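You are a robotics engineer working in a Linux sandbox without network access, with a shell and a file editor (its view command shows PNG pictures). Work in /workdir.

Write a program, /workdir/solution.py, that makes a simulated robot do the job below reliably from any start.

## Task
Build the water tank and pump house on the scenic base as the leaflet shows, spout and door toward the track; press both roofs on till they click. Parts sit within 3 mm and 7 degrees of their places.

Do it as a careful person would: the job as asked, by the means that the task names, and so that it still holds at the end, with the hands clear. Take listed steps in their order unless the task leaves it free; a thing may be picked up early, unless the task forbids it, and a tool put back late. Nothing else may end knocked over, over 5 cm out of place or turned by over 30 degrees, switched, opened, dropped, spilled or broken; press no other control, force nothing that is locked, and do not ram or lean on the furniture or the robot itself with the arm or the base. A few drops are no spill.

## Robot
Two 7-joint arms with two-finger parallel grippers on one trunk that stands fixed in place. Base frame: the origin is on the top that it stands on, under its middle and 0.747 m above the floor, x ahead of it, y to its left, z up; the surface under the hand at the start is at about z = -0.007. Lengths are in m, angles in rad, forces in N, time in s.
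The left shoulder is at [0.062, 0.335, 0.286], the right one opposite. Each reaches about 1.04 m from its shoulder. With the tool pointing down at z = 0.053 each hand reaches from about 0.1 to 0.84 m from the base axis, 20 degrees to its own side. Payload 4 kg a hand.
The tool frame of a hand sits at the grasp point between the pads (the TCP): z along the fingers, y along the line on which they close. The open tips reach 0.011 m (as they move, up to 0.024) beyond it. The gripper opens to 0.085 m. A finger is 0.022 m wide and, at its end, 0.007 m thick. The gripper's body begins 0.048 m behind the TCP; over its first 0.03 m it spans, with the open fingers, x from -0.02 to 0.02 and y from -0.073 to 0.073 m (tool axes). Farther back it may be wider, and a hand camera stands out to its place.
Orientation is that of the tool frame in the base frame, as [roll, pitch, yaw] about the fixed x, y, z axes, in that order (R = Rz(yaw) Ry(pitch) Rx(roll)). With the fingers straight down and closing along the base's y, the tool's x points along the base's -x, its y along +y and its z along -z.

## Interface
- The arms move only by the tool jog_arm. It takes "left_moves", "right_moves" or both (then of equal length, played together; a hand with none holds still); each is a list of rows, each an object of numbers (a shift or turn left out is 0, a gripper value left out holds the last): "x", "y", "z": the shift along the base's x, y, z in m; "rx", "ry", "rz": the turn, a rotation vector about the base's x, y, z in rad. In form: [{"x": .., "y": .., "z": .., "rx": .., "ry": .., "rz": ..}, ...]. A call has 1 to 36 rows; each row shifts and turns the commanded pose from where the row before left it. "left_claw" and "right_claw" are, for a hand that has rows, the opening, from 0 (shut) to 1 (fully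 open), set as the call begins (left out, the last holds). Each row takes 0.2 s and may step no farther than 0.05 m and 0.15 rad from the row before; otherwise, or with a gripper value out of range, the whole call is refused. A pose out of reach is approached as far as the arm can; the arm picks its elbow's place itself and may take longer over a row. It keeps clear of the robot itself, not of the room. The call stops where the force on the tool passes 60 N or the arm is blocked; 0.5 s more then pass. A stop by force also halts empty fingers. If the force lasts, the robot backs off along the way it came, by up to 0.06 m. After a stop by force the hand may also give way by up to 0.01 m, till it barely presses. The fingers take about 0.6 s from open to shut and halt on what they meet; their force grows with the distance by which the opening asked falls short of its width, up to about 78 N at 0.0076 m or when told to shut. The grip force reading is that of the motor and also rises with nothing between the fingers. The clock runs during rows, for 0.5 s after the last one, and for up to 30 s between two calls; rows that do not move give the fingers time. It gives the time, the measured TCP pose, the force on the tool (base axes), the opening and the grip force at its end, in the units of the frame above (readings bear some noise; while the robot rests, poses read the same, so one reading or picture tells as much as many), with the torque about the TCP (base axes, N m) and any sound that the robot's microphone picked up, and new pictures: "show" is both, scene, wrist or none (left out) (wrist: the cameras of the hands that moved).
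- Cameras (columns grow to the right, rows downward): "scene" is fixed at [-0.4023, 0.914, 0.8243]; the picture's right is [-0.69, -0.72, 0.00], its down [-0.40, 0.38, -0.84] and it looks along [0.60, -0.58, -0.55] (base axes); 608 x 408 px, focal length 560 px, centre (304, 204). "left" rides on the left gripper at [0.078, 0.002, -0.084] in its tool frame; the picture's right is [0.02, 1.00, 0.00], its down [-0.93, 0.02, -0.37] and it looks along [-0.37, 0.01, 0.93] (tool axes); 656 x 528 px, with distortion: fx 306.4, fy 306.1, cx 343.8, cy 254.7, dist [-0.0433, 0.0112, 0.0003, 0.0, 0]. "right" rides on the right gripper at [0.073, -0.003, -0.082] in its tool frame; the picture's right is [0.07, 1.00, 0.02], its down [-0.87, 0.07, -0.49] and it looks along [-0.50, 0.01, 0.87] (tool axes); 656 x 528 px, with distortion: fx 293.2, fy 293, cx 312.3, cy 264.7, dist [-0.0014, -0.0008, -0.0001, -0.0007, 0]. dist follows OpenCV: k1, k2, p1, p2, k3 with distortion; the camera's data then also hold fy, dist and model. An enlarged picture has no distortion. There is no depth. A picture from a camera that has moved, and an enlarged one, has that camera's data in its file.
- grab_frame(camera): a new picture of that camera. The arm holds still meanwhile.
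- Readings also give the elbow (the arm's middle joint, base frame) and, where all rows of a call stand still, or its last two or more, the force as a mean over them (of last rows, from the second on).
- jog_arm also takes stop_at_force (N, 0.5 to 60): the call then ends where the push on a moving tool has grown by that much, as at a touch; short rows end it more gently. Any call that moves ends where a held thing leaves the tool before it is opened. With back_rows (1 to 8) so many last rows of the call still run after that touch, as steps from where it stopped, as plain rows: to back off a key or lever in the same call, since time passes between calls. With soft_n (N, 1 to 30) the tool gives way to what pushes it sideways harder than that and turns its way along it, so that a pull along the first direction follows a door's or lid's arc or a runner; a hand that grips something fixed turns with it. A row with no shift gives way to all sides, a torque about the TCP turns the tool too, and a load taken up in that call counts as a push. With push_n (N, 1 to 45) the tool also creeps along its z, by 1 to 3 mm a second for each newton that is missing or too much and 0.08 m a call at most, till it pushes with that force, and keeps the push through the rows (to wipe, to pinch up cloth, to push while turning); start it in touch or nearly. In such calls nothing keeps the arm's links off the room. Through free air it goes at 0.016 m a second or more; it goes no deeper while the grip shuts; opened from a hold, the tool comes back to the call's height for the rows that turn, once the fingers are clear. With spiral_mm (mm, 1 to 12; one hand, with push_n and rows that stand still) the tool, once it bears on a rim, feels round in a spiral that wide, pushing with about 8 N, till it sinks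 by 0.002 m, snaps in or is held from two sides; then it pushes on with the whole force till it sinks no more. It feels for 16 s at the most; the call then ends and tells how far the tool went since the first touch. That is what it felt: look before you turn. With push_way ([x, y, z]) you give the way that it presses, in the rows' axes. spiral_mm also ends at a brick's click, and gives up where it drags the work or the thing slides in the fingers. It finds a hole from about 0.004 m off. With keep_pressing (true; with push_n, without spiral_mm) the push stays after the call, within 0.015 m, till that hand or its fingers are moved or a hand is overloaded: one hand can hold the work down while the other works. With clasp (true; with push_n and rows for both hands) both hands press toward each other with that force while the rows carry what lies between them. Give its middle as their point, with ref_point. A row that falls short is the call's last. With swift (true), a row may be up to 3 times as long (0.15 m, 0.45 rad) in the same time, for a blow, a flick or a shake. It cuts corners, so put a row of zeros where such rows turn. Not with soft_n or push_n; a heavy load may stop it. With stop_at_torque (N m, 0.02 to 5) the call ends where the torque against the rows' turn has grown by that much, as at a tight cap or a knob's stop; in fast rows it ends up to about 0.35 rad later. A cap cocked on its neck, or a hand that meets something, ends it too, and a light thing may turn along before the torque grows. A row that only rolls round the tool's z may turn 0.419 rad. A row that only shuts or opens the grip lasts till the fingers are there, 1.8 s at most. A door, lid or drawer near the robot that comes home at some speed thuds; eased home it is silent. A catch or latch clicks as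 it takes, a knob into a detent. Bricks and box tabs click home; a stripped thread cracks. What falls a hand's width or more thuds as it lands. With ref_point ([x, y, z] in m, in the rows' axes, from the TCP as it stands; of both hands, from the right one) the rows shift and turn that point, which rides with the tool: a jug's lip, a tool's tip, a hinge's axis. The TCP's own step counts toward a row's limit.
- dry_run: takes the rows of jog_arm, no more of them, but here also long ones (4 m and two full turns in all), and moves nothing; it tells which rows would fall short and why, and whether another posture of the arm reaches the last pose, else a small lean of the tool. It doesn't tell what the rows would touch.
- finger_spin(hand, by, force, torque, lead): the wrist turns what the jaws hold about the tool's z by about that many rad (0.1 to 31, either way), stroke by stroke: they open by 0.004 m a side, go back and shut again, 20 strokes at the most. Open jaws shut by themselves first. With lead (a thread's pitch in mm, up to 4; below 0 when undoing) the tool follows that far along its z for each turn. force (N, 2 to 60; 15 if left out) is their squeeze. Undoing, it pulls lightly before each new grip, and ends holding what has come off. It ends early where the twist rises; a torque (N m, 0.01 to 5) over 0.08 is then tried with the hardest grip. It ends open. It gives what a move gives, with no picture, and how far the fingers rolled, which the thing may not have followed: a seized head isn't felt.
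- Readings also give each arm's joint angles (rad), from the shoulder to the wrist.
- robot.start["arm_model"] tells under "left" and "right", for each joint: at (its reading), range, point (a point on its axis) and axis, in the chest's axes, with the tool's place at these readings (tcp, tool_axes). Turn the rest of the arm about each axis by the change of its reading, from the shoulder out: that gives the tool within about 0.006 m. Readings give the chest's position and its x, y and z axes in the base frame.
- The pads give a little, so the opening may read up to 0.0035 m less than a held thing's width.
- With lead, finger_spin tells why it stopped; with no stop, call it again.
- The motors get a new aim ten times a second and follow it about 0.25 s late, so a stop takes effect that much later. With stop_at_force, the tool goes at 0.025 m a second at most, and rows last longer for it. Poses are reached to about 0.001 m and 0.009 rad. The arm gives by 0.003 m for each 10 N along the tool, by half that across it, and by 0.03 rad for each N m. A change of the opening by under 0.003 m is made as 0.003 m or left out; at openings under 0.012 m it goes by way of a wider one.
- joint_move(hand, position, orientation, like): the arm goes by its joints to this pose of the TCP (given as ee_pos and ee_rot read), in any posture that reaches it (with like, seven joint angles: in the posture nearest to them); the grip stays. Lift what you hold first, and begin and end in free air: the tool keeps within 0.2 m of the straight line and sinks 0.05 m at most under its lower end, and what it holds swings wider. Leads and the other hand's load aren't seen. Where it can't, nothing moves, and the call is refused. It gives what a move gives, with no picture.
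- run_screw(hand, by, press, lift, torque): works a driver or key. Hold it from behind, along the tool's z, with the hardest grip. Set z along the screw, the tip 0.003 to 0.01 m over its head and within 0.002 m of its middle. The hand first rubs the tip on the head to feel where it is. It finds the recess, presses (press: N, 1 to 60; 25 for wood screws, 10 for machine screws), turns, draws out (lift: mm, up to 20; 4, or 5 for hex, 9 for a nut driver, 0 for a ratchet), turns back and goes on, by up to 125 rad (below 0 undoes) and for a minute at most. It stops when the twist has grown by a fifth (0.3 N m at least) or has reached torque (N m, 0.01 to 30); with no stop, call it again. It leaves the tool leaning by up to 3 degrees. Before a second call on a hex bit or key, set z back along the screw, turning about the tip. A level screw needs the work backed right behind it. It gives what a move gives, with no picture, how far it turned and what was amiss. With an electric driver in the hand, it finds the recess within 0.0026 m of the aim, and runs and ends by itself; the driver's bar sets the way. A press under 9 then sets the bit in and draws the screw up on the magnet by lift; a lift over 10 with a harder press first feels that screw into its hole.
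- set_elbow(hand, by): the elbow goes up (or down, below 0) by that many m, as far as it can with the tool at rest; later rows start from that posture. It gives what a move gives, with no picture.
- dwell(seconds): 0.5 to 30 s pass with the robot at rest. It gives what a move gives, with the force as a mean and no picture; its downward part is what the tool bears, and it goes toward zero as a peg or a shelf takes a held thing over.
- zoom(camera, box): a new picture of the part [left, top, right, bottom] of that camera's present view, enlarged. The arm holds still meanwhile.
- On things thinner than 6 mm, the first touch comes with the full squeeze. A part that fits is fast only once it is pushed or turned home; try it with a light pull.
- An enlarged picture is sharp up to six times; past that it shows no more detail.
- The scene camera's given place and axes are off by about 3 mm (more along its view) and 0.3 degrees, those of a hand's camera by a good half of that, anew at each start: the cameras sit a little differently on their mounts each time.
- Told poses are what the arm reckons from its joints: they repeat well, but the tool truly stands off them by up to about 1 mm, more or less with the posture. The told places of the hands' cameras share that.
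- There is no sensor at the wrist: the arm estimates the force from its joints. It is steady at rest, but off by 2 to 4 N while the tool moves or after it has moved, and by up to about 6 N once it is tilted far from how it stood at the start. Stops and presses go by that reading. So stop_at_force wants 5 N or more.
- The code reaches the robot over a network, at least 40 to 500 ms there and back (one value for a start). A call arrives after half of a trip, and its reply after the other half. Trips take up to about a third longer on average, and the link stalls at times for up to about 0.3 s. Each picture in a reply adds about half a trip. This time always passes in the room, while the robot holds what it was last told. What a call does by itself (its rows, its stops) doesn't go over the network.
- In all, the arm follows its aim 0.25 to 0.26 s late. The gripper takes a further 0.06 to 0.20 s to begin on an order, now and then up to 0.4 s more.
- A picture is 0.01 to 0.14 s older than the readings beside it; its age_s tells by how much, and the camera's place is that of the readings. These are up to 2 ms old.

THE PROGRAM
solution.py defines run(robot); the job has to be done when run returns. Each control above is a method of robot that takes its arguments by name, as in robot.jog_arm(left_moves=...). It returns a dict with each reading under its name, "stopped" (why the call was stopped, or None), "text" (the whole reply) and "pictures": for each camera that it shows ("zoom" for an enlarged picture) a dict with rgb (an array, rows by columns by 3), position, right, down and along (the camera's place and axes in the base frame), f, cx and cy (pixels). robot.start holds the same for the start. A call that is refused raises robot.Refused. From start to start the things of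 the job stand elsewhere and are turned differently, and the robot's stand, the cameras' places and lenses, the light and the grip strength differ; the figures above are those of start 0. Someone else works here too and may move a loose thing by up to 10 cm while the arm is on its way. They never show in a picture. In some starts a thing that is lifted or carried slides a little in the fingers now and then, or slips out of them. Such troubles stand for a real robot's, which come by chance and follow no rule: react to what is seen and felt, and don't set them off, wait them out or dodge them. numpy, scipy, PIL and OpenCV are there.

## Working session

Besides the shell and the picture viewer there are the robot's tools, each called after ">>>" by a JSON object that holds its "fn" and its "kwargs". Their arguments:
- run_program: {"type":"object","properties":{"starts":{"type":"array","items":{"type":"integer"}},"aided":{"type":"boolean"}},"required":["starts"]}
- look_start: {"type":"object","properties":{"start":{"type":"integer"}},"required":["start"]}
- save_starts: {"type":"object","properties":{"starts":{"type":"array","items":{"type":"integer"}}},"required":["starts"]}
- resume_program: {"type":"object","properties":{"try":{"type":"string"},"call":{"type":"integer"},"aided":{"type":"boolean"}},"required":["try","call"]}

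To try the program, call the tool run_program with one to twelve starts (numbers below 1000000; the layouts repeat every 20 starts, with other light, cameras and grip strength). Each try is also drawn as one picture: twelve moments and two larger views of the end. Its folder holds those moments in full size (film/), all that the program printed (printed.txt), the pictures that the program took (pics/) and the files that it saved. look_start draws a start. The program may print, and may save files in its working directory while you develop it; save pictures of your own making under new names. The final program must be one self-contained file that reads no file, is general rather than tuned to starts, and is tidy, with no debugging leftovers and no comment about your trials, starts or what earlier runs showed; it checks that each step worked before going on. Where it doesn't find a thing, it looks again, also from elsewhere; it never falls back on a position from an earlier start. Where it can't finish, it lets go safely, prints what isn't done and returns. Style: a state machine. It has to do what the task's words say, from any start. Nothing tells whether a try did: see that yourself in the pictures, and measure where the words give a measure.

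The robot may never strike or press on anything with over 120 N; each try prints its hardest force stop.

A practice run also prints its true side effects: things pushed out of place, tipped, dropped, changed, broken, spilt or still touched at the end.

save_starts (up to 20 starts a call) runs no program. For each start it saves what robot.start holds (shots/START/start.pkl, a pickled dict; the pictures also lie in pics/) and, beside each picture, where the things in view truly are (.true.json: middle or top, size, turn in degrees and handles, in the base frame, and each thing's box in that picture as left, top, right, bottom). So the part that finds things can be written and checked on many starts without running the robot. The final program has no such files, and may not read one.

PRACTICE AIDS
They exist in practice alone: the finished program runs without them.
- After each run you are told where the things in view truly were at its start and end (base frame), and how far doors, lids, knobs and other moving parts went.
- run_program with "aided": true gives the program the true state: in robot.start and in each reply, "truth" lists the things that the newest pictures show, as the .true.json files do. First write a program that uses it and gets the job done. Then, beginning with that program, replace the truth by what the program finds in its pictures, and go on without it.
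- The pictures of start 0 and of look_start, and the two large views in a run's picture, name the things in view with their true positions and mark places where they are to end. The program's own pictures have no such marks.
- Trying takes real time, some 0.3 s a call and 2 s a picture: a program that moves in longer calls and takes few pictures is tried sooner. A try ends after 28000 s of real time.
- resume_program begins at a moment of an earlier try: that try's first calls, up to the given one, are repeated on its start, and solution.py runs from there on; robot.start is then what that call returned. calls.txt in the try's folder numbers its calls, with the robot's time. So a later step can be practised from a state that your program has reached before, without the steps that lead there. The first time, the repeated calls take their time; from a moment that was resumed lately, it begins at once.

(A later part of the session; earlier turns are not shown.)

```bash
cd /workdir; cat dev/src/e_arm.py dev/src/f_scene.py
```

```text
from src.d_search import *  # DEV


# ---------------------------------------------------------------------------------------------
# An arm with its hand and camera
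# ---------------------------------------------------------------------------------------------

DOWN = pose_of(turn=np.diag([-1.0, 1.0, -1.0]))
SHOULDER = np.array([0.06, 0.33, 0.2858])
UPPER_ARM, FOREARM, HAND = 0.4208, 0.3144, 0.3095
FULL_OPENING = 85 * MM
STANDOFF = 45 * MM
MEETING_PLACE = np.array([0.36, 0.0, 0.26])


def fingertip(opening):
    """How far the tips reach beyond the tool's point; the fingers swing on a parallel linkage."""
    return np.sqrt(0.05715 ** 2 - (opening / 2 - 0.0049) ** 2) - 0.0322


def pad_solid(opening_mm, side, layer, paint=None):
    """A layer of a finger's pad, which has rounded corners at its tip."""
    tip, arc = fingertip(opening_mm * MM) / MM, np.linspace(0, np.pi / 2, 5)
    border = [(11, tip - 37.5), *zip(6 + 5 * np.cos(arc), tip - 5 + 5 * np.sin(arc))]
    return Solid([(i * x, side * (opening_mm / 2 + y), z) for x, z in border for y in layer for i in (-1, 1)],
                 paint)


@functools.cache
def hand_shape(opening_mm, with_wrist, fine):
    tip, face = fingertip(opening_mm * MM) / MM, opening_mm / 2
    solids = [box(40, 76, (-95, -48))]
    if with_wrist:
        solids += [lathe([(20, -48), (40, -85), (47, -150), (47, -360)], sides=12),
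                   box((-58, 100), 42, (-125, -79)), box((0, 80), 92, (-178, -143))]
    back = [(7.5, face + y, tip - z) for y, z in ((6, 4), (10, 5), (13.5, 13), (15, 38), (6, 38))]
    knuckle = [(13.5, face + y, tip - z) for y, z in ((1.5, 38), (16, 35), (30, 37), (30, 50), (1.5, 50))]
    links = [(19.5, face + 1.5, tip - 44), (19.5, face + 8, tip - 38), (19.5, 6, -60),
             (13.5, face + 30, tip - 40), (15, 62 + face / 4, -55), (19.5, 62, -95)]
    for side in (-1, 1):
        solids += [pad_solid(opening_mm, side, (0, 7))]
        solids += [Solid([(i * x, side * y, z) for x, y, z in corners for i in (-1, 1)])
                   for corners in (back, knuckle, links)]
    return Shape(solids, 2 * MM, 6 * MM) if fine else Shape(solids, 30 * MM, 20 * MM)


def hand_at(pose, opening, with_wrist=True, fine=False):
    return Body(hand_shape(round(opening / MM), with_wrist, fine), pose)


def backed(tool, by=STANDOFF):
    return tool @ pose_of(-by * Z)


class Setback(Exception):
    """Something did not go as planned."""


class Arm:
    def __init__(self, robot, name):
        self.robot, self.name = robot, name
        self.side = 1 if name == "left" else -1
        self.shoulder = SHOULDER * [1, self.side, 1]
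        self.rest()
        self.lens = robot.grab_frame(camera=name)["pictures"][name]
        self.mount = inverse(self.pose) @ self.camera_pose(self.lens)
        self.mount_error = np.zeros(3)
        self.heard_click = False
        self.misses = []

    @property
    def pose(self):
        turn = Rotation.from_euler("xyz", self.reply[self.name + "_ee_rot"]).as_matrix()
        return pose_of(self.reply[self.name + "_ee_pos"], turn)

    @property
    def opening(self):
        return self.reply[self.name + "_width"]

    @property
    def force(self):
        return np.array(self.reply[self.name + "_force"])

    @property
    def joints(self):
        return np.array(self.reply[self.name + "_joint angles"])

    @property
    def eye(self):
        return (self.pose @ self.mount)[:3, 3]

    @property
    def hand(self):
        return hand_at(self.pose, self.opening, fine=True)

    def signed(self, joints):
        return np.multiply(joints, [-self.side, 1, self.side, 1, self.side, 1, self.side])

    def posture(self, pose, spare=0.0):
        """Joint angles for a tool pose with the elbow up, or None if it is too near a joint's limit."""
        wrist = carry(pose, -HAND * Z) - self.shoulder
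        if not 0.251 + 0.1 * spare < norm(wrist) < 0.715 or wrist[0] < 0:
            return None
        elbow = np.arccos((wrist @ wrist - UPPER_ARM ** 2 - FOREARM ** 2) / (2 * UPPER_ARM * FOREARM))
        heading = np.arctan2(wrist[1], wrist[0])
        lean = (np.arctan2(norm(wrist[:2]), wrist[2])
                - np.arctan2(FOREARM * np.sin(elbow), UPPER_ARM + FOREARM * np.cos(elbow)))
        rest = spin(Y, -lean - elbow) @ spin(Z, -heading) @ pose @ spin(Z, np.pi)
        roll, bend = np.arctan2(rest[1, 2], rest[0, 2]), np.arccos(np.clip(rest[2, 2], -1, 1))
        if abs(roll) > 2.0:
            roll, bend = roll - np.sign(roll) * np.pi, -bend
        rest = spin(Y, -bend) @ spin(Z, -roll) @ rest
        twist = np.arctan2(rest[1, 0], rest[0, 0])
        if abs(bend) > 1.95 - spare or abs(twist) > 2.85 - spare or abs(roll) > 2.0 - spare or lean < -0.4:
            return None
        return self.signed([heading, lean, 0, elbow, roll, bend, twist])

    def pose_at(self, joints):
        pose = pose_of(self.shoulder)
        lengths = (0, UPPER_ARM, 0, FOREARM, 0, HAND, 0)
        for angle, axis, length in zip(self.signed(joints), itertools.cycle((Z, Y)), lengths):
            pose = pose @ spin(axis, angle) @ pose_of(length * Z)
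        return pose @ spin(Z, np.pi)

    def swing_to(self, pose, joints=None, halvings=2):
        """Goes to a pose by the joints, by way of the middle posture if the whole swing is refused."""
        joints = self.posture(pose) if joints is None else joints
        angles = Rotation.from_matrix(pose[:3, :3]).as_euler("xyz")
        try:
            self.reply = self.robot.joint_move(hand=self.name, position=pose[:3, 3].tolist(),
                                               orientation=angles.tolist(), like=joints.tolist())
        except self.robot.Refused as refusal:
            if not halvings:
                raise Setback(str(refusal)) from refusal
            middle = (self.joints + joints) / 2
            self.swing_to(self.pose_at(middle), middle, halvings - 1)
            self.swing_to(pose, joints, halvings - 1)
        if norm(self.pose[:3, 3] - pose[:3, 3]) > 10 * MM:
            raise Setback(self.reply["stopped"] or "the arm fell short")

    def jog(self, steps, **options):
        rows = [dict(zip(("x", "y", "z", "rx", "ry", "rz"), map(float, step))) for step in steps]
        self.reply = self.robot.jog_arm(**{self.name + "_moves": rows}, **options)
        self.heard_click |= any(sound in str(self.reply.get("heard")) for sound in ("click", "snap"))
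        return not self.reply["stopped"]

    def line_to(self, pose, pace=25 * MM, **options):
        """Goes straight to a pose, by `pace` a row.  Tells whether nothing stopped the arm."""
        way = np.r_[pose[:3, 3] - self.pose[:3, 3], turn_between(self.pose, pose)]
        count = int(np.clip(np.ceil(max(norm(way[:3]) / pace, norm(way[3:]) / 0.12)), 1, 36))
        return self.jog([way / count] * count, **options)

    def open_to(self, opening):
        self.jog([np.zeros(6)], **{self.name + "_claw": float(np.clip(opening / FULL_OPENING, 0, 1))})

    def rest(self):
        self.reply = self.robot.dwell(seconds=0.5)

    @staticmethod
    def camera_pose(picture):
        axes = np.column_stack([picture["right"], picture["down"], picture["along"]])
        return pose_of(picture["position"], Rotation.from_matrix(axes).as_matrix())

    def viewpoint(self, target, bearing, elevation, distance, aside):
        """The tool pose with the camera at a bearing from the target, which shows `aside` rad off its axis."""
        sight = self.mount[:3, :3] @ [0, -np.sin(aside), np.cos(aside)]
        tilt = np.arctan2(sight[2], -sight[0]) - elevation
        turn = spin(Z, bearing + np.pi) @ spin(Y, -tilt) @ DOWN
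        return shifted(turn, target - carry(turn, self.mount[:3, 3] + distance * sight))

    def calibrate(self):
        """Measures how far the camera sits off its told place, by where it sees the finger pads."""
        self.open_to(60 * MM)
        self.rest()
        pads = Kind("pads", [pad_solid(self.opening / MM, side, layer, paint) for side in (-1, 1)
                             for layer, paint in (((0.07, 1.65), "black"), ((1.65, 6.68), "slate"))])
        view = replace(self.look(carry(self.pose, pads.shape.corners), 4 * MM), screens=[])
        sighting = search(pads, self.pose[None], Leeway(2.5), [view])[0]
        log("pads", pads, [sighting], [view], self.pose)  # LOG
        self.mount_error = self.mount_error - carry(inverse(self.pose), sighting.body.pose[:3, 3])

    def look(self, points, margin=10 * MM):
        """An enlarged picture of the points and a margin round them."""
        lens = self.lens
        whole = View(lens["rgb"], self.pose @ self.mount, lens["f"], np.array([lens["cx"], lens["cy"]]))
        size, pixels = np.array(whole.rgb.shape[1::-1]), whole.project(points)
        rim = margin / whole.pixel_size(points.mean(0))
        low, high = np.clip(pixels.min(0) - rim, 0, size), np.clip(pixels.max(0) + rim, 0, size)
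        half = size * np.clip(((high - low) / size).max(), 1 / 6, 1) / 2
        middle = np.clip((low + high) / 2, half, size - half)
        window = np.round(np.r_[middle - half, middle + half]).astype(int).tolist()
        picture = self.robot.zoom(camera=self.name, box=window)["pictures"]["zoom"]
        pose = shifted(self.camera_pose(picture), self.pose[:3, :3] @ self.mount_error)
        return View(picture["rgb"], pose, picture["f"], np.array([picture["cx"], picture["cy"]]) - 0.5,
                    [hand_at(self.pose, self.opening, with_wrist=False)])
from src.e_arm import *  # DEV


# ---------------------------------------------------------------------------------------------
# The leaflet's steps, and what is known of the things on the table
# ---------------------------------------------------------------------------------------------

@dataclass(eq=False)
class Step:
    """A part goes `depth` mm deep into its seat, till its foot is at `place` on another thing."""
    kind: Kind
    on: Kind
    place: tuple
    depth: float = 0.0
    turn: float = 0.0
    clicks: bool = False


SITES = (Step(TOWER_SITE, BASE, (*TOWER, 0)), Step(HOUSE_SITE, BASE, (*HOUSE, 0)))
STEPS = (
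    Step(CASING, TOWER_SITE, (0, 0, 0), 7),
    Step(FRAME, TOWER_SITE, (-22, 0, 0), 7),
    Step(FRAME, TOWER_SITE, (22, 0, 0), 7),
    Step(PLATFORM, TOWER_SITE, (0, 0, 47), 5),
    Step(TANK, PLATFORM, (0, 0, 8.4), 4),
    Step(ROUND_ROOF, TANK, (0, 0, 42), 6, clicks=True),
    Step(LADDER, TOWER_SITE, (38.3, 0, 0), 7),
    Step(DOOR_WALL, HOUSE_SITE, (0, -18.5, 0), 36),
    Step(BACK_WALL, HOUSE_SITE, (0, 18.5, 0), 36),
    Step(END_WALL, HOUSE_SITE, (-24.5, 0, 0), 36, turn=np.pi / 2),
    Step(END_WALL, HOUSE_SITE, (24.5, 0, 0), 36, turn=np.pi / 2),
    Step(GABLED_ROOF, HOUSE_SITE, (0, 0, 31.2), 5, clicks=True),
    Step(CHIMNEY, GABLED_ROOF, (0, 0, 20.7), 5),
)


def step_under(step):
    return next(other for other in SITES + STEPS if other.kind is step.on)


FAINT, FAIR, CLEAR = 0.36, 0.48, 0.6
PATCHES, PATCH_HALF = np.array([(0.33, y, 0.0) for y in (0.0, 0.3, -0.3)]), 0.21
TABLE_HEIGHT, BACK_LIMIT, RIGHT_LIMIT = -0.007, 0.66, -0.585
TRUNK = Body(Shape([box((-100, 130), 120, (0, 160)), lathe([(45, 0), (45, 800)], sides=12)]
                   + [solid for y in (-330, 330) for solid in (rod((60, y, 0), (60, y, 350), (55, 55), sides=12),
                                                               box((-10, 130), (y - 70, y + 70), (-10, 5)))],
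                   8 * MM, 10 * MM), np.eye(4))
UNSEEN_BACK = Body(Shape([box((500, 800), 600, (0, 280))], 10 * MM, 15 * MM), np.eye(4))


class Obstacles:
    """Bodies to keep clear of, on a table."""

    def __init__(self, bodies, table):
        self.bodies, self.table = bodies, table
        self.clouds = [body.cloud for body in bodies]

    def clearance(self, body, limit):
        """How far a body is from the nearest of them, up to a limit."""
        corners, shape = body.corners, body.shape
        gaps = [limit, corners[:, 2].min() - self.table, BACK_LIMIT - corners[:, 0].max(),
                corners[:, 1].min() - RIGHT_LIMIT]
        low, high = shape.corners.min(0) - limit, shape.corners.max(0) + limit
        for other, cloud in zip(self.bodies, self.clouds):
            outer = body.inward(other.corners)
            if (outer.max(0) > low).all() and (outer.min(0) < high).all():
                points = body.inward(cloud)
                points = points[((points > low) & (points < high)).all(1)]
                gaps.append(shape.gap(points).min(initial=1) * body.scale)
        return min(gaps)

    def hidden_share(self, eye, points):
        return np.any([body.hides(eye, points) for body in self.bodies], 0).mean()


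@dataclass(eq=False)
class Thing:
    """A thing on the table.  While it has no body, it is sought, first of all near `last_seen`."""
    kind: Kind
    body: Body = None
    last_seen: np.ndarray = None
    seated_by: Step = None

    def lose(self):
        self.body, self.last_seen = None, self.body.middle


class Scene:
    def __init__(self):
        self.base, self.leaflet = Thing(BASE), Thing(LEAFLET)
        self.boards = [Thing(kind) for kind in BOARDS]
        self.parts = sorted((Thing(step.kind) for step in STEPS), key=lambda part: -part.kind.shape.area)
        self.things = [self.base, self.leaflet, *self.boards, *self.parts]
        self.scale, self.table = None, TABLE_HEIGHT
        self.bare_base = []

    def bodies(self, *but):
        return [thing.body for thing in self.things if thing.body and thing not in but]

    def obstacles(self, *but, hands=()):
        unseen = [] if self.leaflet.body else [UNSEEN_BACK]
        return Obstacles([TRUNK, *unseen, *self.bodies(*but), *hands], self.table)

    def seat(self, step):
        """The step's part as it is to stand."""
        under = self.base.body if step.on is BASE else self.seat(step_under(step))
        place = pose_of(np.multiply(step.place, MM * self.scale), step.turn * Z)
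        return Body(step.kind.shape, under.pose @ place, self.scale)

    def put(self, thing, body):
        """Notes where a thing is.  What is seated on the base goes with it."""
        thing.body = body
        if self.scale is None:
            self.scale, self.table = body.scale, body.corners[:, 2].min()
        for part in self.parts:
            if part.seated_by and self.base.body:
                part.body = self.seat(part.seated_by)

    def patches_for(self, thing):
        """The numbers of the table's patches, in the order in which a thing is likely to lie in them."""
        order = [step.kind for step in STEPS]
        board = self.boards[order.index(thing.kind) > order.index(LADDER)] if thing in self.parts else thing
        if thing.last_seen is not None:
            likely = thing.last_seen
        elif board.body:
            likely = board.body.middle
        else:
            likely = PATCHES[[self.base, *self.boards].index(board)]
        return np.argsort(norm(PATCHES - likely))

    def sight(self, thing, guesses, leeway, views, blanks=()):
        """The best sighting of a thing from some guessed placings."""
        sightings = search(thing.kind, np.reshape(guesses, (-1, 4, 4)), leeway, views, self.bodies(thing), blanks)
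        log("sight", thing.kind, sightings, views, guesses, leeway, self.bodies(thing))  # LOG
        return sightings[0] if sightings else Sighting(thing.body, 0.0)

    def find(self, thing, views_of):
        """Seeks a thing patch by patch; `views_of` gives the views of a patch."""
        best = Sighting(None, FAINT)
        for number in map(int, self.patches_for(thing)):
            sightings = [best, self.seek(thing, PATCHES[number], views_of(number))]
            if number == 0 and thing in self.parts:
                sightings.append(self.seek_on_base(thing, views_of(number)))
            best = max(sightings, key=lambda sighting: sighting.quality)
            if best.quality > CLEAR:
                break
        if best.body:
            self.put(thing, best.body)
            if thing is self.base and not self.bare_base:
                self.bare_base = [replace(view, pose=inverse(best.body.pose) @ view.pose, screens=[])
                                  for view in views_of(0)]

    def seek(self, thing, middle, views):
        """The best sighting of a thing that rests on the table or on a board, in the patch round a middle."""
        places = self.places(middle)
        if thing is self.base:
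            leeway = Leeway((30, 30, 1), (0, 0, 0.3)) if self.scale else Leeway((30, 30, 10), (0, 0, 0.3), 0.08)
            return self.sight(thing, resting_guesses(BASE, self.scale or 1.0, places, views), leeway, views)
        if thing in self.boards:
            guesses = resting_guesses(thing.kind, self.scale, places, views)
            return self.sight(thing, guesses, Leeway((30, 30, 1), (0, 0, 0.3)), views)
        for board in self.boards:
            if board.body:
                places[board.body.gap(places + 2 * MM * Z) < 0, 2] += 6 * MM * self.scale
        for body in self.bodies(*self.boards, *self.parts):
            places = places[body.gap(places + 2 * MM * Z) > 3 * MM]
        if thing.kind is LADDER and self.boards[0].body:
            in_holder = self.boards[0].body.placing @ pose_of(LADDER_HOLDER * MM)
            if (sighting := self.sight(thing, in_holder, Leeway(1, 0.02), views)).quality > FAIR:
                return Sighting(sighting.body, 1.0)
        return self.seek_part(thing, places, views, self.bodies(*self.boards))

    def seek_on_base(self, part, views):
        base = self.base.body
        places = base.outward(RANDOM.uniform(base.shape.corners.min(0), base.shape.corners.max(0), (20000, 3))
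                              * [1, 1, 0])
        blanks = [replace(view, pose=base.pose @ view.pose) for view in self.bare_base]
        return self.seek_part(part, places, views, self.bodies(self.base, *self.boards), blanks)

    def seek_part(self, part, places, views, masks, blanks=()):
        masked = [replace(view, screens=view.screens + masks, rims=self.bodies(*self.parts)) for view in views]
        sightings = []
        for upright in (True, False):
            guesses = resting_guesses(part.kind, self.scale, places, masked, upright)
            rough = self.sight(part, guesses, Leeway((10, 10, 3), (0.1, 0.1, 0.5)), masked, blanks)
            exact = self.examine(part, rough.body, views) if rough.quality > FAINT else rough
            sightings.append(Sighting(exact.body, min(exact.quality, rough.quality)))
            if sightings[-1].quality > CLEAR:
                break
        return max(sightings, key=lambda sighting: sighting.quality)

    def seek_leaflet(self, views):
        behind = self.base.body.pose @ pose_of((0, 0.2, -20 * MM * self.scale))
        return self.sight(self.leaflet, behind, Leeway((50, 50, 1), (0, 0, 0.2)), views)

    def places(self, middle, count=60000):
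        return np.c_[middle[:2] + RANDOM.uniform(-PATCH_HALF, PATCH_HALF, (count, 2)), np.full(count, self.table)]

    def examine(self, part, body, views):
        """The sighting of a part that lies about where a body does, in whichever way round."""
        sighting = self.sight(part, lookalikes(body), Leeway(3, 0.06), views)
        if part.kind.mark and sighting.quality > FAINT:
            marked = turned_to_mark(part.kind.mark, sighting.body, views).body
            sighting = self.sight(part, marked.placing, Leeway(2, 0.04), views)
        return sighting

    def follow(self, thing, views):
        """Brings a thing's place up to date.  Tells whether it was still about there."""
        turn = 2 * MM / thing.body.radius
        sighting = self.sight(thing, thing.body.placing, Leeway((3, 3, 0.7), (0, 0, turn)), views)
        if sighting.quality > FAINT:
            self.put(thing, sighting.body)
        return sighting.quality > FAINT

    def refresh(self, views, *but):
        """Follows the loose things that the views show, and loses those that are gone."""
        for thing in self.things:
            if thing.body and not thing.seated_by and thing not in (self.leaflet, *but):
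                points, others = thing.body.spread(30), self.bodies(thing)
                showing = [view for view in views if view.sees(points, others).mean() > 0.7]
                if showing and not self.follow(thing, showing):
                    thing.lose()

    def register(self, step, views):
        """Shifts the base to where the first view shows the step's seat, and the other views to agree."""
        under = self.seat(step_under(step))
        others = [part.body for part in self.parts if part.body and part.kind is not step.on]
        found = [search(step.on, under.placing[None], Leeway((2, 2, 0.6)), [view], others)[0] for view in views]
        for view, each in zip(views, found):  # LOG
            log("register", step.on, [each], [view], under.placing, Leeway((2, 2, 0.6)), others)  # LOG
        if min(sighting.quality for sighting in found) < FAINT:
            return False
        shifts = [sighting.body.middle - under.middle for sighting in found]
        self.put(self.base, self.base.body.at(shifted(self.base.body.pose, shifts[0])))
        for view, shift in zip(views, shifts):
            view.pose = shifted(view.pose, shifts[0] - shift)
        return True
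```

```bash
cd /workdir; cat dev/mock.py dev/src/z_debug.py dev/build.py
```

```text
"""Logic test: fake vision and a robot that goes where it is told."""
import sys,pickle,json,glob,os,numpy as np
import sol; from sol import *
SC=json.load(open('scales.json'))
def truth_bodies(st):
    T={}
    for f in glob.glob(f'/workdir/shots/{st}/pics/*.true.json'):
        for t in json.load(open(f))['things']: T[t['name'],tuple(t['centre'])]=t
    out=[]
    for t in T.values():
        k=ALLK[TN.get(t['name'],t['name'])];s=1 if k is LEAFLET else SC[st];P=spin(Z,np.radians(t['yaw']))
        P[:3,3]=t['centre']-P[:3,:3]@(k.shape.corners.min(0)+k.shape.corners.max(0))/2*s;out.append((k,Body(k.shape,P,s)))
    return out
class R:
    class Refused(Exception):pass
    def __init__(s,st): s.start=pickle.load(open(f'/workdir/shots/{st}/start.pkl','rb')); s.s={k:v for k,v in s.start.items() if k not in('pictures','arm_model')}
    def dwell(s,seconds): return dict(s.s)
    def grab_frame(s,camera): return {'pictures':s.start['pictures']}
    def zoom(s,camera,box):
        a=s.b.arms[camera=='right'];C=a.pose@a.mount
        return {'pictures':{'zoom':dict(s.start['pictures'][camera],position=C[:3,3],right=C[:3,0],down=C[:3,1],along=C[:3,2])}}
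    def joint_move(s,hand,position,orientation,like): s.s.update({hand+'_ee_pos':position,hand+'_ee_rot':orientation,hand+'_joint angles':like});return dict(s.s)
    def jog_arm(s,**k):
        h='left' if 'left_moves' in k else 'right';a=s.b.arms[h=='right'];P=a.pose
        for r in k[h+'_moves']: P=pose_of(P[:3,3]+[r['x'],r['y'],r['z']],pose_of(turn=[r['rx'],r['ry'],r['rz']])[:3,:3]@P[:3,:3])
        s.s[h+'_ee_pos']=P[:3,3];s.s[h+'_ee_rot']=Rotation.from_matrix(P[:3,:3]).as_euler('xyz')
        if a.posture(P) is not None: s.s[h+'_joint angles']=a.posture(P)
        else:
            j=next((j for j in(a.posture(P@spin(Z,q)) for q in(.7,-.7)) if j is not None),None)
            if j is None: print('jog to no posture',P[:3,3]*1e3)
            else: s.s[h+'_joint angles']=j
        if h+'_claw' in k:
            w=k[h+'_claw']*.085;fr=sys._getframe(4)
            if fr.f_code.co_name=='grasp' and w<fr.f_locals['grip'].width: w=fr.f_locals['grip'].width
            s.s[h+'_width']=w
        return dict(s.s,text='',**({'heard':'snap'} if k.get('stop_at_force',0)>15 else {}))
def mock(st,alter=None):
    tb=truth_bodies(st);r=R(st);b=r.b=Build(Spy(r))
    if alter: alter(tb)
    def seek(self,thing,*a):
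        for e in tb:
            if e[0] is thing.kind: tb.remove(e);return Sighting(e[1],.8)
        return Sighting(None,0)
    Scene.seek=Scene.seek_on_base=seek;Scene.seek_leaflet=lambda s,v:seek(s,s.leaflet);Scene.examine=lambda self,p,body,v:Sighting(body,.8)
    sol.search=lambda kind,g,*a,**k:[Sighting(Body.placed(kind.shape,g[0]),.8)]
    b.run()
if __name__=='__main__':
    os.makedirs('/tmp/mock/m',exist_ok=True);os.makedirs('/tmp/mock/s',exist_ok=True);os.chdir('/tmp/mock');G.f=open('log.txt','w')
    import io,contextlib,collections
    for st in map(int,sys.argv[1:]):
        t=time.time();o=io.StringIO();G.f=open(f'log{st}.txt','w')
        with contextlib.redirect_stdout(o):
            try: mock(st)
            except KeyboardInterrupt: print('STOP')
        print(st,'%.0fs'%(time.time()-t),len(truth_bodies(st)),'; '.join(f'{n}x {l}'.replace('1x The water tank and the pump house are built.','OK') for l,n in collections.Counter(o.getvalue().splitlines()).items()),[l[4:-1] for l in open(f'log{st}.txt') if l[:7] in('  # l c','  # r c') and float(l[7:].split()[0])>5],flush=True)
from src.h_build import *  # DEV
import pickle, os, time, base64, traceback
np.set_printoptions(precision=1, suppress=True, linewidth=200)
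CFG = {}
#CFG#
ALLK = {k.name: k for k in [BASE, LEAFLET, *BOARDS] + [s.kind for s in SITES + STEPS]}
TN = {'water tank parts board': 'tank parts board', 'pump house parts board': 'house parts board', 'water stop leaflet': 'leaflet', 'round green roof': 'round roof',
      'grey gabled roof': 'gabled roof', 'red pipe casing': 'pipe casing', 'white model ladder': 'ladder', 'brick chimney': 'chimney'}
class G: calls = 0; truth = {}; pics = {}; npic = 0; n = 0; f = None; t0 = time.time(); line = ''; t = 0
def wr(s):
    if G.f: G.f.write(s + '\n'); G.f.flush()
def note(s): wr('  # ' + s); G.line += ' | ' + s
def kname(b): return next((n for n, k in ALLK.items() if k.shape is b.shape), None)
def pack(b): return b and (kname(b), b.pose, b.scale)
def unpack(p): return p and Body(ALLK[p[0]].shape, p[1], p[2])
def centre(b): return b.outward((b.shape.corners.min(0) + b.shape.corners.max(0)) / 2)
def vs_truth(kind, b):
    ts = G.truth.get(kind.name)
    if not ts: return ''
    t = min(ts, key=lambda t: norm(t['centre'] - centre(b))); p = 360 / kind.turns
    y = np.degrees(np.arctan2(b.pose[1, 0], b.pose[0, 0])) - t['yaw']
    return 'err %s yaw %.1f tilt %.0f/%d' % ((centre(b) - t['centre']) / MM, (y + p / 2) % p - p / 2, np.degrees(np.arccos(min(1, b.pose[2, 2]))), t['tilt'])
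def log(tag, kind, sightings, views, guesses=None, leeway=None, others=()):
    if not G.f: return
    G.n += 1; g = np.reshape(guesses, (-1, 4, 4)); b = sightings[0].body if sightings else None
    vs = [dict(pic=v.rgb_no, pose=v.pose, focal=v.focal, centre=v.centre, screens=[(s.pose, round(2000 * abs(s.shape.solids[1].corners[:, 1]).min())) for s in v.screens if not kname(s)], masks=[pack(s) for s in v.screens if kname(s)]) for v in map(numbered, views)]
    pickle.dump(dict(tag=tag, kind=kind.name, found=[(pack(s.body), s.quality) for s in sightings], views=vs, guesses=g if len(g) < 100 else None,
                     leeway=leeway and vars(leeway), others=[pack(o) for o in others], truth=G.truth), open(f'm/{G.n}.pkl', 'wb'))
    moved = '' if len(g) > 1 or not b else 'moved %s %s' % ((b.middle - carry(g[0], b.shape.middle)) / MM, np.degrees(turn_between(Body.placed(b.shape, g[0]).pose, b.pose)))
    wr(f"  m{G.n} {tag} {kind.name} g{len(g)} p{vs[0]['pic']}+{len(vs)} q={' '.join('%.2f' % s.quality for s in sightings)} {moved} {vs_truth(kind, b) if b else ''}")
def numbered(v): v.rgb_no = G.pics[v.rgb[::50, ::50].tobytes()]; return v
def log_state(b, state):
    wr(f'{state.name} call {G.calls} t={G.t:.0f} real={time.time() - G.t0:.0f} {b.steps[0].kind.name if b.steps else ""}')
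    S = b.scene
    snap = dict(state=state.name, steps=len(b.steps), worker=b.arms.index(b.worker), part=b.part and S.things.index(b.part), grip=b.grip and vars(b.grip),
                chosen=b.chosen and (b.arms.index(b.chosen.arm), vars(b.chosen.grip), b.chosen.cost, b.chosen.meeting, b.chosen.aside), scale=S.scale, table=S.table, resting=pack(b.resting),
                things=[(pack(t.body), t.last_seen, t.seated_by and STEPS.index(t.seated_by) + 1) for t in S.things],
                arms=[(a.mount_error, a.mount, {k: v for k, v in a.reply.items() if k not in ('pictures', 'truth')}) for a in b.arms])
    if G.f: pickle.dump(snap, open(f's/{G.calls}_{state.name}.pkl', 'wb'))
    if state is State.CHOOSE and len(STEPS) - len(b.steps) >= CFG.get('stop', 99): raise KeyboardInterrupt
    if time.time() - G.t0 > CFG.get('limit', 3000) or (state is State.RECOVER and b.setbacks >= CFG.get('setbacks', 99)): raise KeyboardInterrupt
    if 'hook' in CFG: CFG['hook'](b, state)
def restore(b, z):
    S = b.scene; S.scale, S.table = z['scale'], z['table']; b.steps = b.steps[len(STEPS) - z['steps']:]; b.worker = b.arms[z['worker']]
    for t, (p, l, s) in zip(S.things, z['things']): t.body, t.last_seen, t.seated_by = unpack(p), l, s and STEPS[s - 1]
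    b.part = None if z['part'] is None else S.things[z['part']]; b.grip = z['grip'] and Grip(**z['grip'])
    c = z['chosen']; b.chosen = c and Plan(b.arms[c[0]], Grip(**c[1]), *c[2:]); b.resting = unpack(z.get('resting'))
    for a, e in zip(b.arms, z['arms']): a.mount_error = e[0]
    return State[z['state']]
def log_plan(b):
    p = b.chosen; g = p.grip; s = b.scene.scale; tip = carry(g.tool, fingertip(g.width) * Z) / MM / s
    note('%s c%.1f w%.0f+%.0f z%.0f o%.0f t%.0f%s' % (p.arm.name[0], p.cost, g.width / MM / s, (g.opening - g.width) / MM, tip[2], norm(tip[:2]), np.degrees(np.arccos(np.clip(-g.tool[2, 2], -1, 1))), ' ASIDE' * p.aside if p.meeting is None else ' HANDOVER'))
def log_check(b, sighting, shift, turn):
    note(f'check q{sighting.quality:.2f} {shift / MM} {np.degrees(norm(turn)):.1f}')
    if CFG.get('verbose'): print(b.part.kind.name + G.line)
    wr('SUM ' + b.part.kind.name + G.line); G.line = ''
class Spy:
    def __init__(s, r): s.r = r; s.Refused = r.Refused; s.start = r.start
    def __getattr__(s, name):
        def call(**k):
            try: r = getattr(s.r, name)(**k)
            except s.Refused as e: wr(f'    REFUSED {name} {e}'); G.calls += 1; raise
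            G.calls += 1; new = {}
            for t in r.get('truth') or []: new.setdefault(TN.get(t['name'], t['name']), []).append(t)
            G.truth = {**G.truth, **new}
            if name == 'zoom':
                G.npic += 1; rgb = r['pictures']['zoom']['rgb']; G.pics[rgb[::50, ::50].tobytes()] = G.npic
            elif name in ('jog_arm', 'joint_move'):
                h = k.get('hand') or ('left' if 'left_moves' in k else 'right'); G.t = r['t']
                d = np.array([[row[a] for a in 'xyz'] for row in k.get(h + '_moves', [dict(x=0, y=0, z=0)])]).sum(0) / MM
                extra = {a: v for a, v in r.items() if not a.startswith(('left', 'right', 'chest')) and a not in ('t', 'text', 'pictures', 'truth', 'stopped')}
                opts = ' '.join(f'{a}={v:.2f}' for a, v in k.items() if isinstance(v, float))
                wr(f"    {G.calls} {name[:3]} {h[0]} {d if d.any() else ''} {opts} -> {np.array(r[h + '_ee_pos']) / MM} F{np.array(r[h + '_force'])} w{r[h + '_width'] / MM:.1f} g{r[h + '_grasp_force']:.0f} {' '.join(l for l in r['text'].splitlines() if 'sound' in l or 'heard' in l)} {(r['stopped'] or '')[8:110]} {extra or ''}")
                if r['stopped'] or 'push_n' in k or extra: open('texts.txt', 'a').write(f"--- {G.calls}\n{r['text']}\n")
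            return r
        return call
def run(robot):
    G.f = open('log.txt', 'w'); os.makedirs('m', exist_ok=True); os.makedirs('s', exist_ok=True); G.calls = CFG.get('call', 0); G.t0 = time.time()
    b = Build(Spy(robot))
    try: b.run(restore(b, pickle.loads(base64.b64decode(CFG['snap']))) if 'snap' in CFG else State.PREPARE)
    except KeyboardInterrupt: print('debug stop', G.line)
    print('real %.0f s, cpu %.0f s, %d calls, %d pictures' % (time.time() - G.t0, time.process_time(), G.calls, G.npic))
"""build.py [final] [key=value ...] [snap=runs/X/s/N_STATE.pkl] [hook=file.py]: concatenate src to ../solution.py. '# DEV' lines are always dropped, '# LOG' lines are dropped in final."""
import sys,glob,re,base64,os
args=sys.argv[1:]; final='final' in args
files=sorted(glob.glob('src/[a-y]_*.py'))+([] if final else ['src/z_debug.py'])
out=''
for f in files:
    t=''.join(l for l in open(f) if not l.rstrip().endswith('# DEV') and not(final and l.rstrip().endswith('# LOG')))
    out+=t.strip('\n')+'\n\n\n'
cfg=''
for k,v in (a.split('=',1) for a in args if '=' in a):
    if k=='snap': cfg+=f"CFG['snap']={base64.b64encode(open(v,'rb').read())!r};CFG['call']={os.path.basename(v).split('_')[0]}\n"
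    elif k=='hook': cfg+=open(v).read()+"\nCFG['hook']=hook\n"
    else: cfg+=f"CFG[{k!r}]={v}\n"
out=out.replace('#CFG#\n',cfg)
open('../solution.py','w').write(out.rstrip()+'\n'); compile(out,'s','exec'); print(out.count('\n'),'lines')
if not final: open('sol.py','w').write(out)
```

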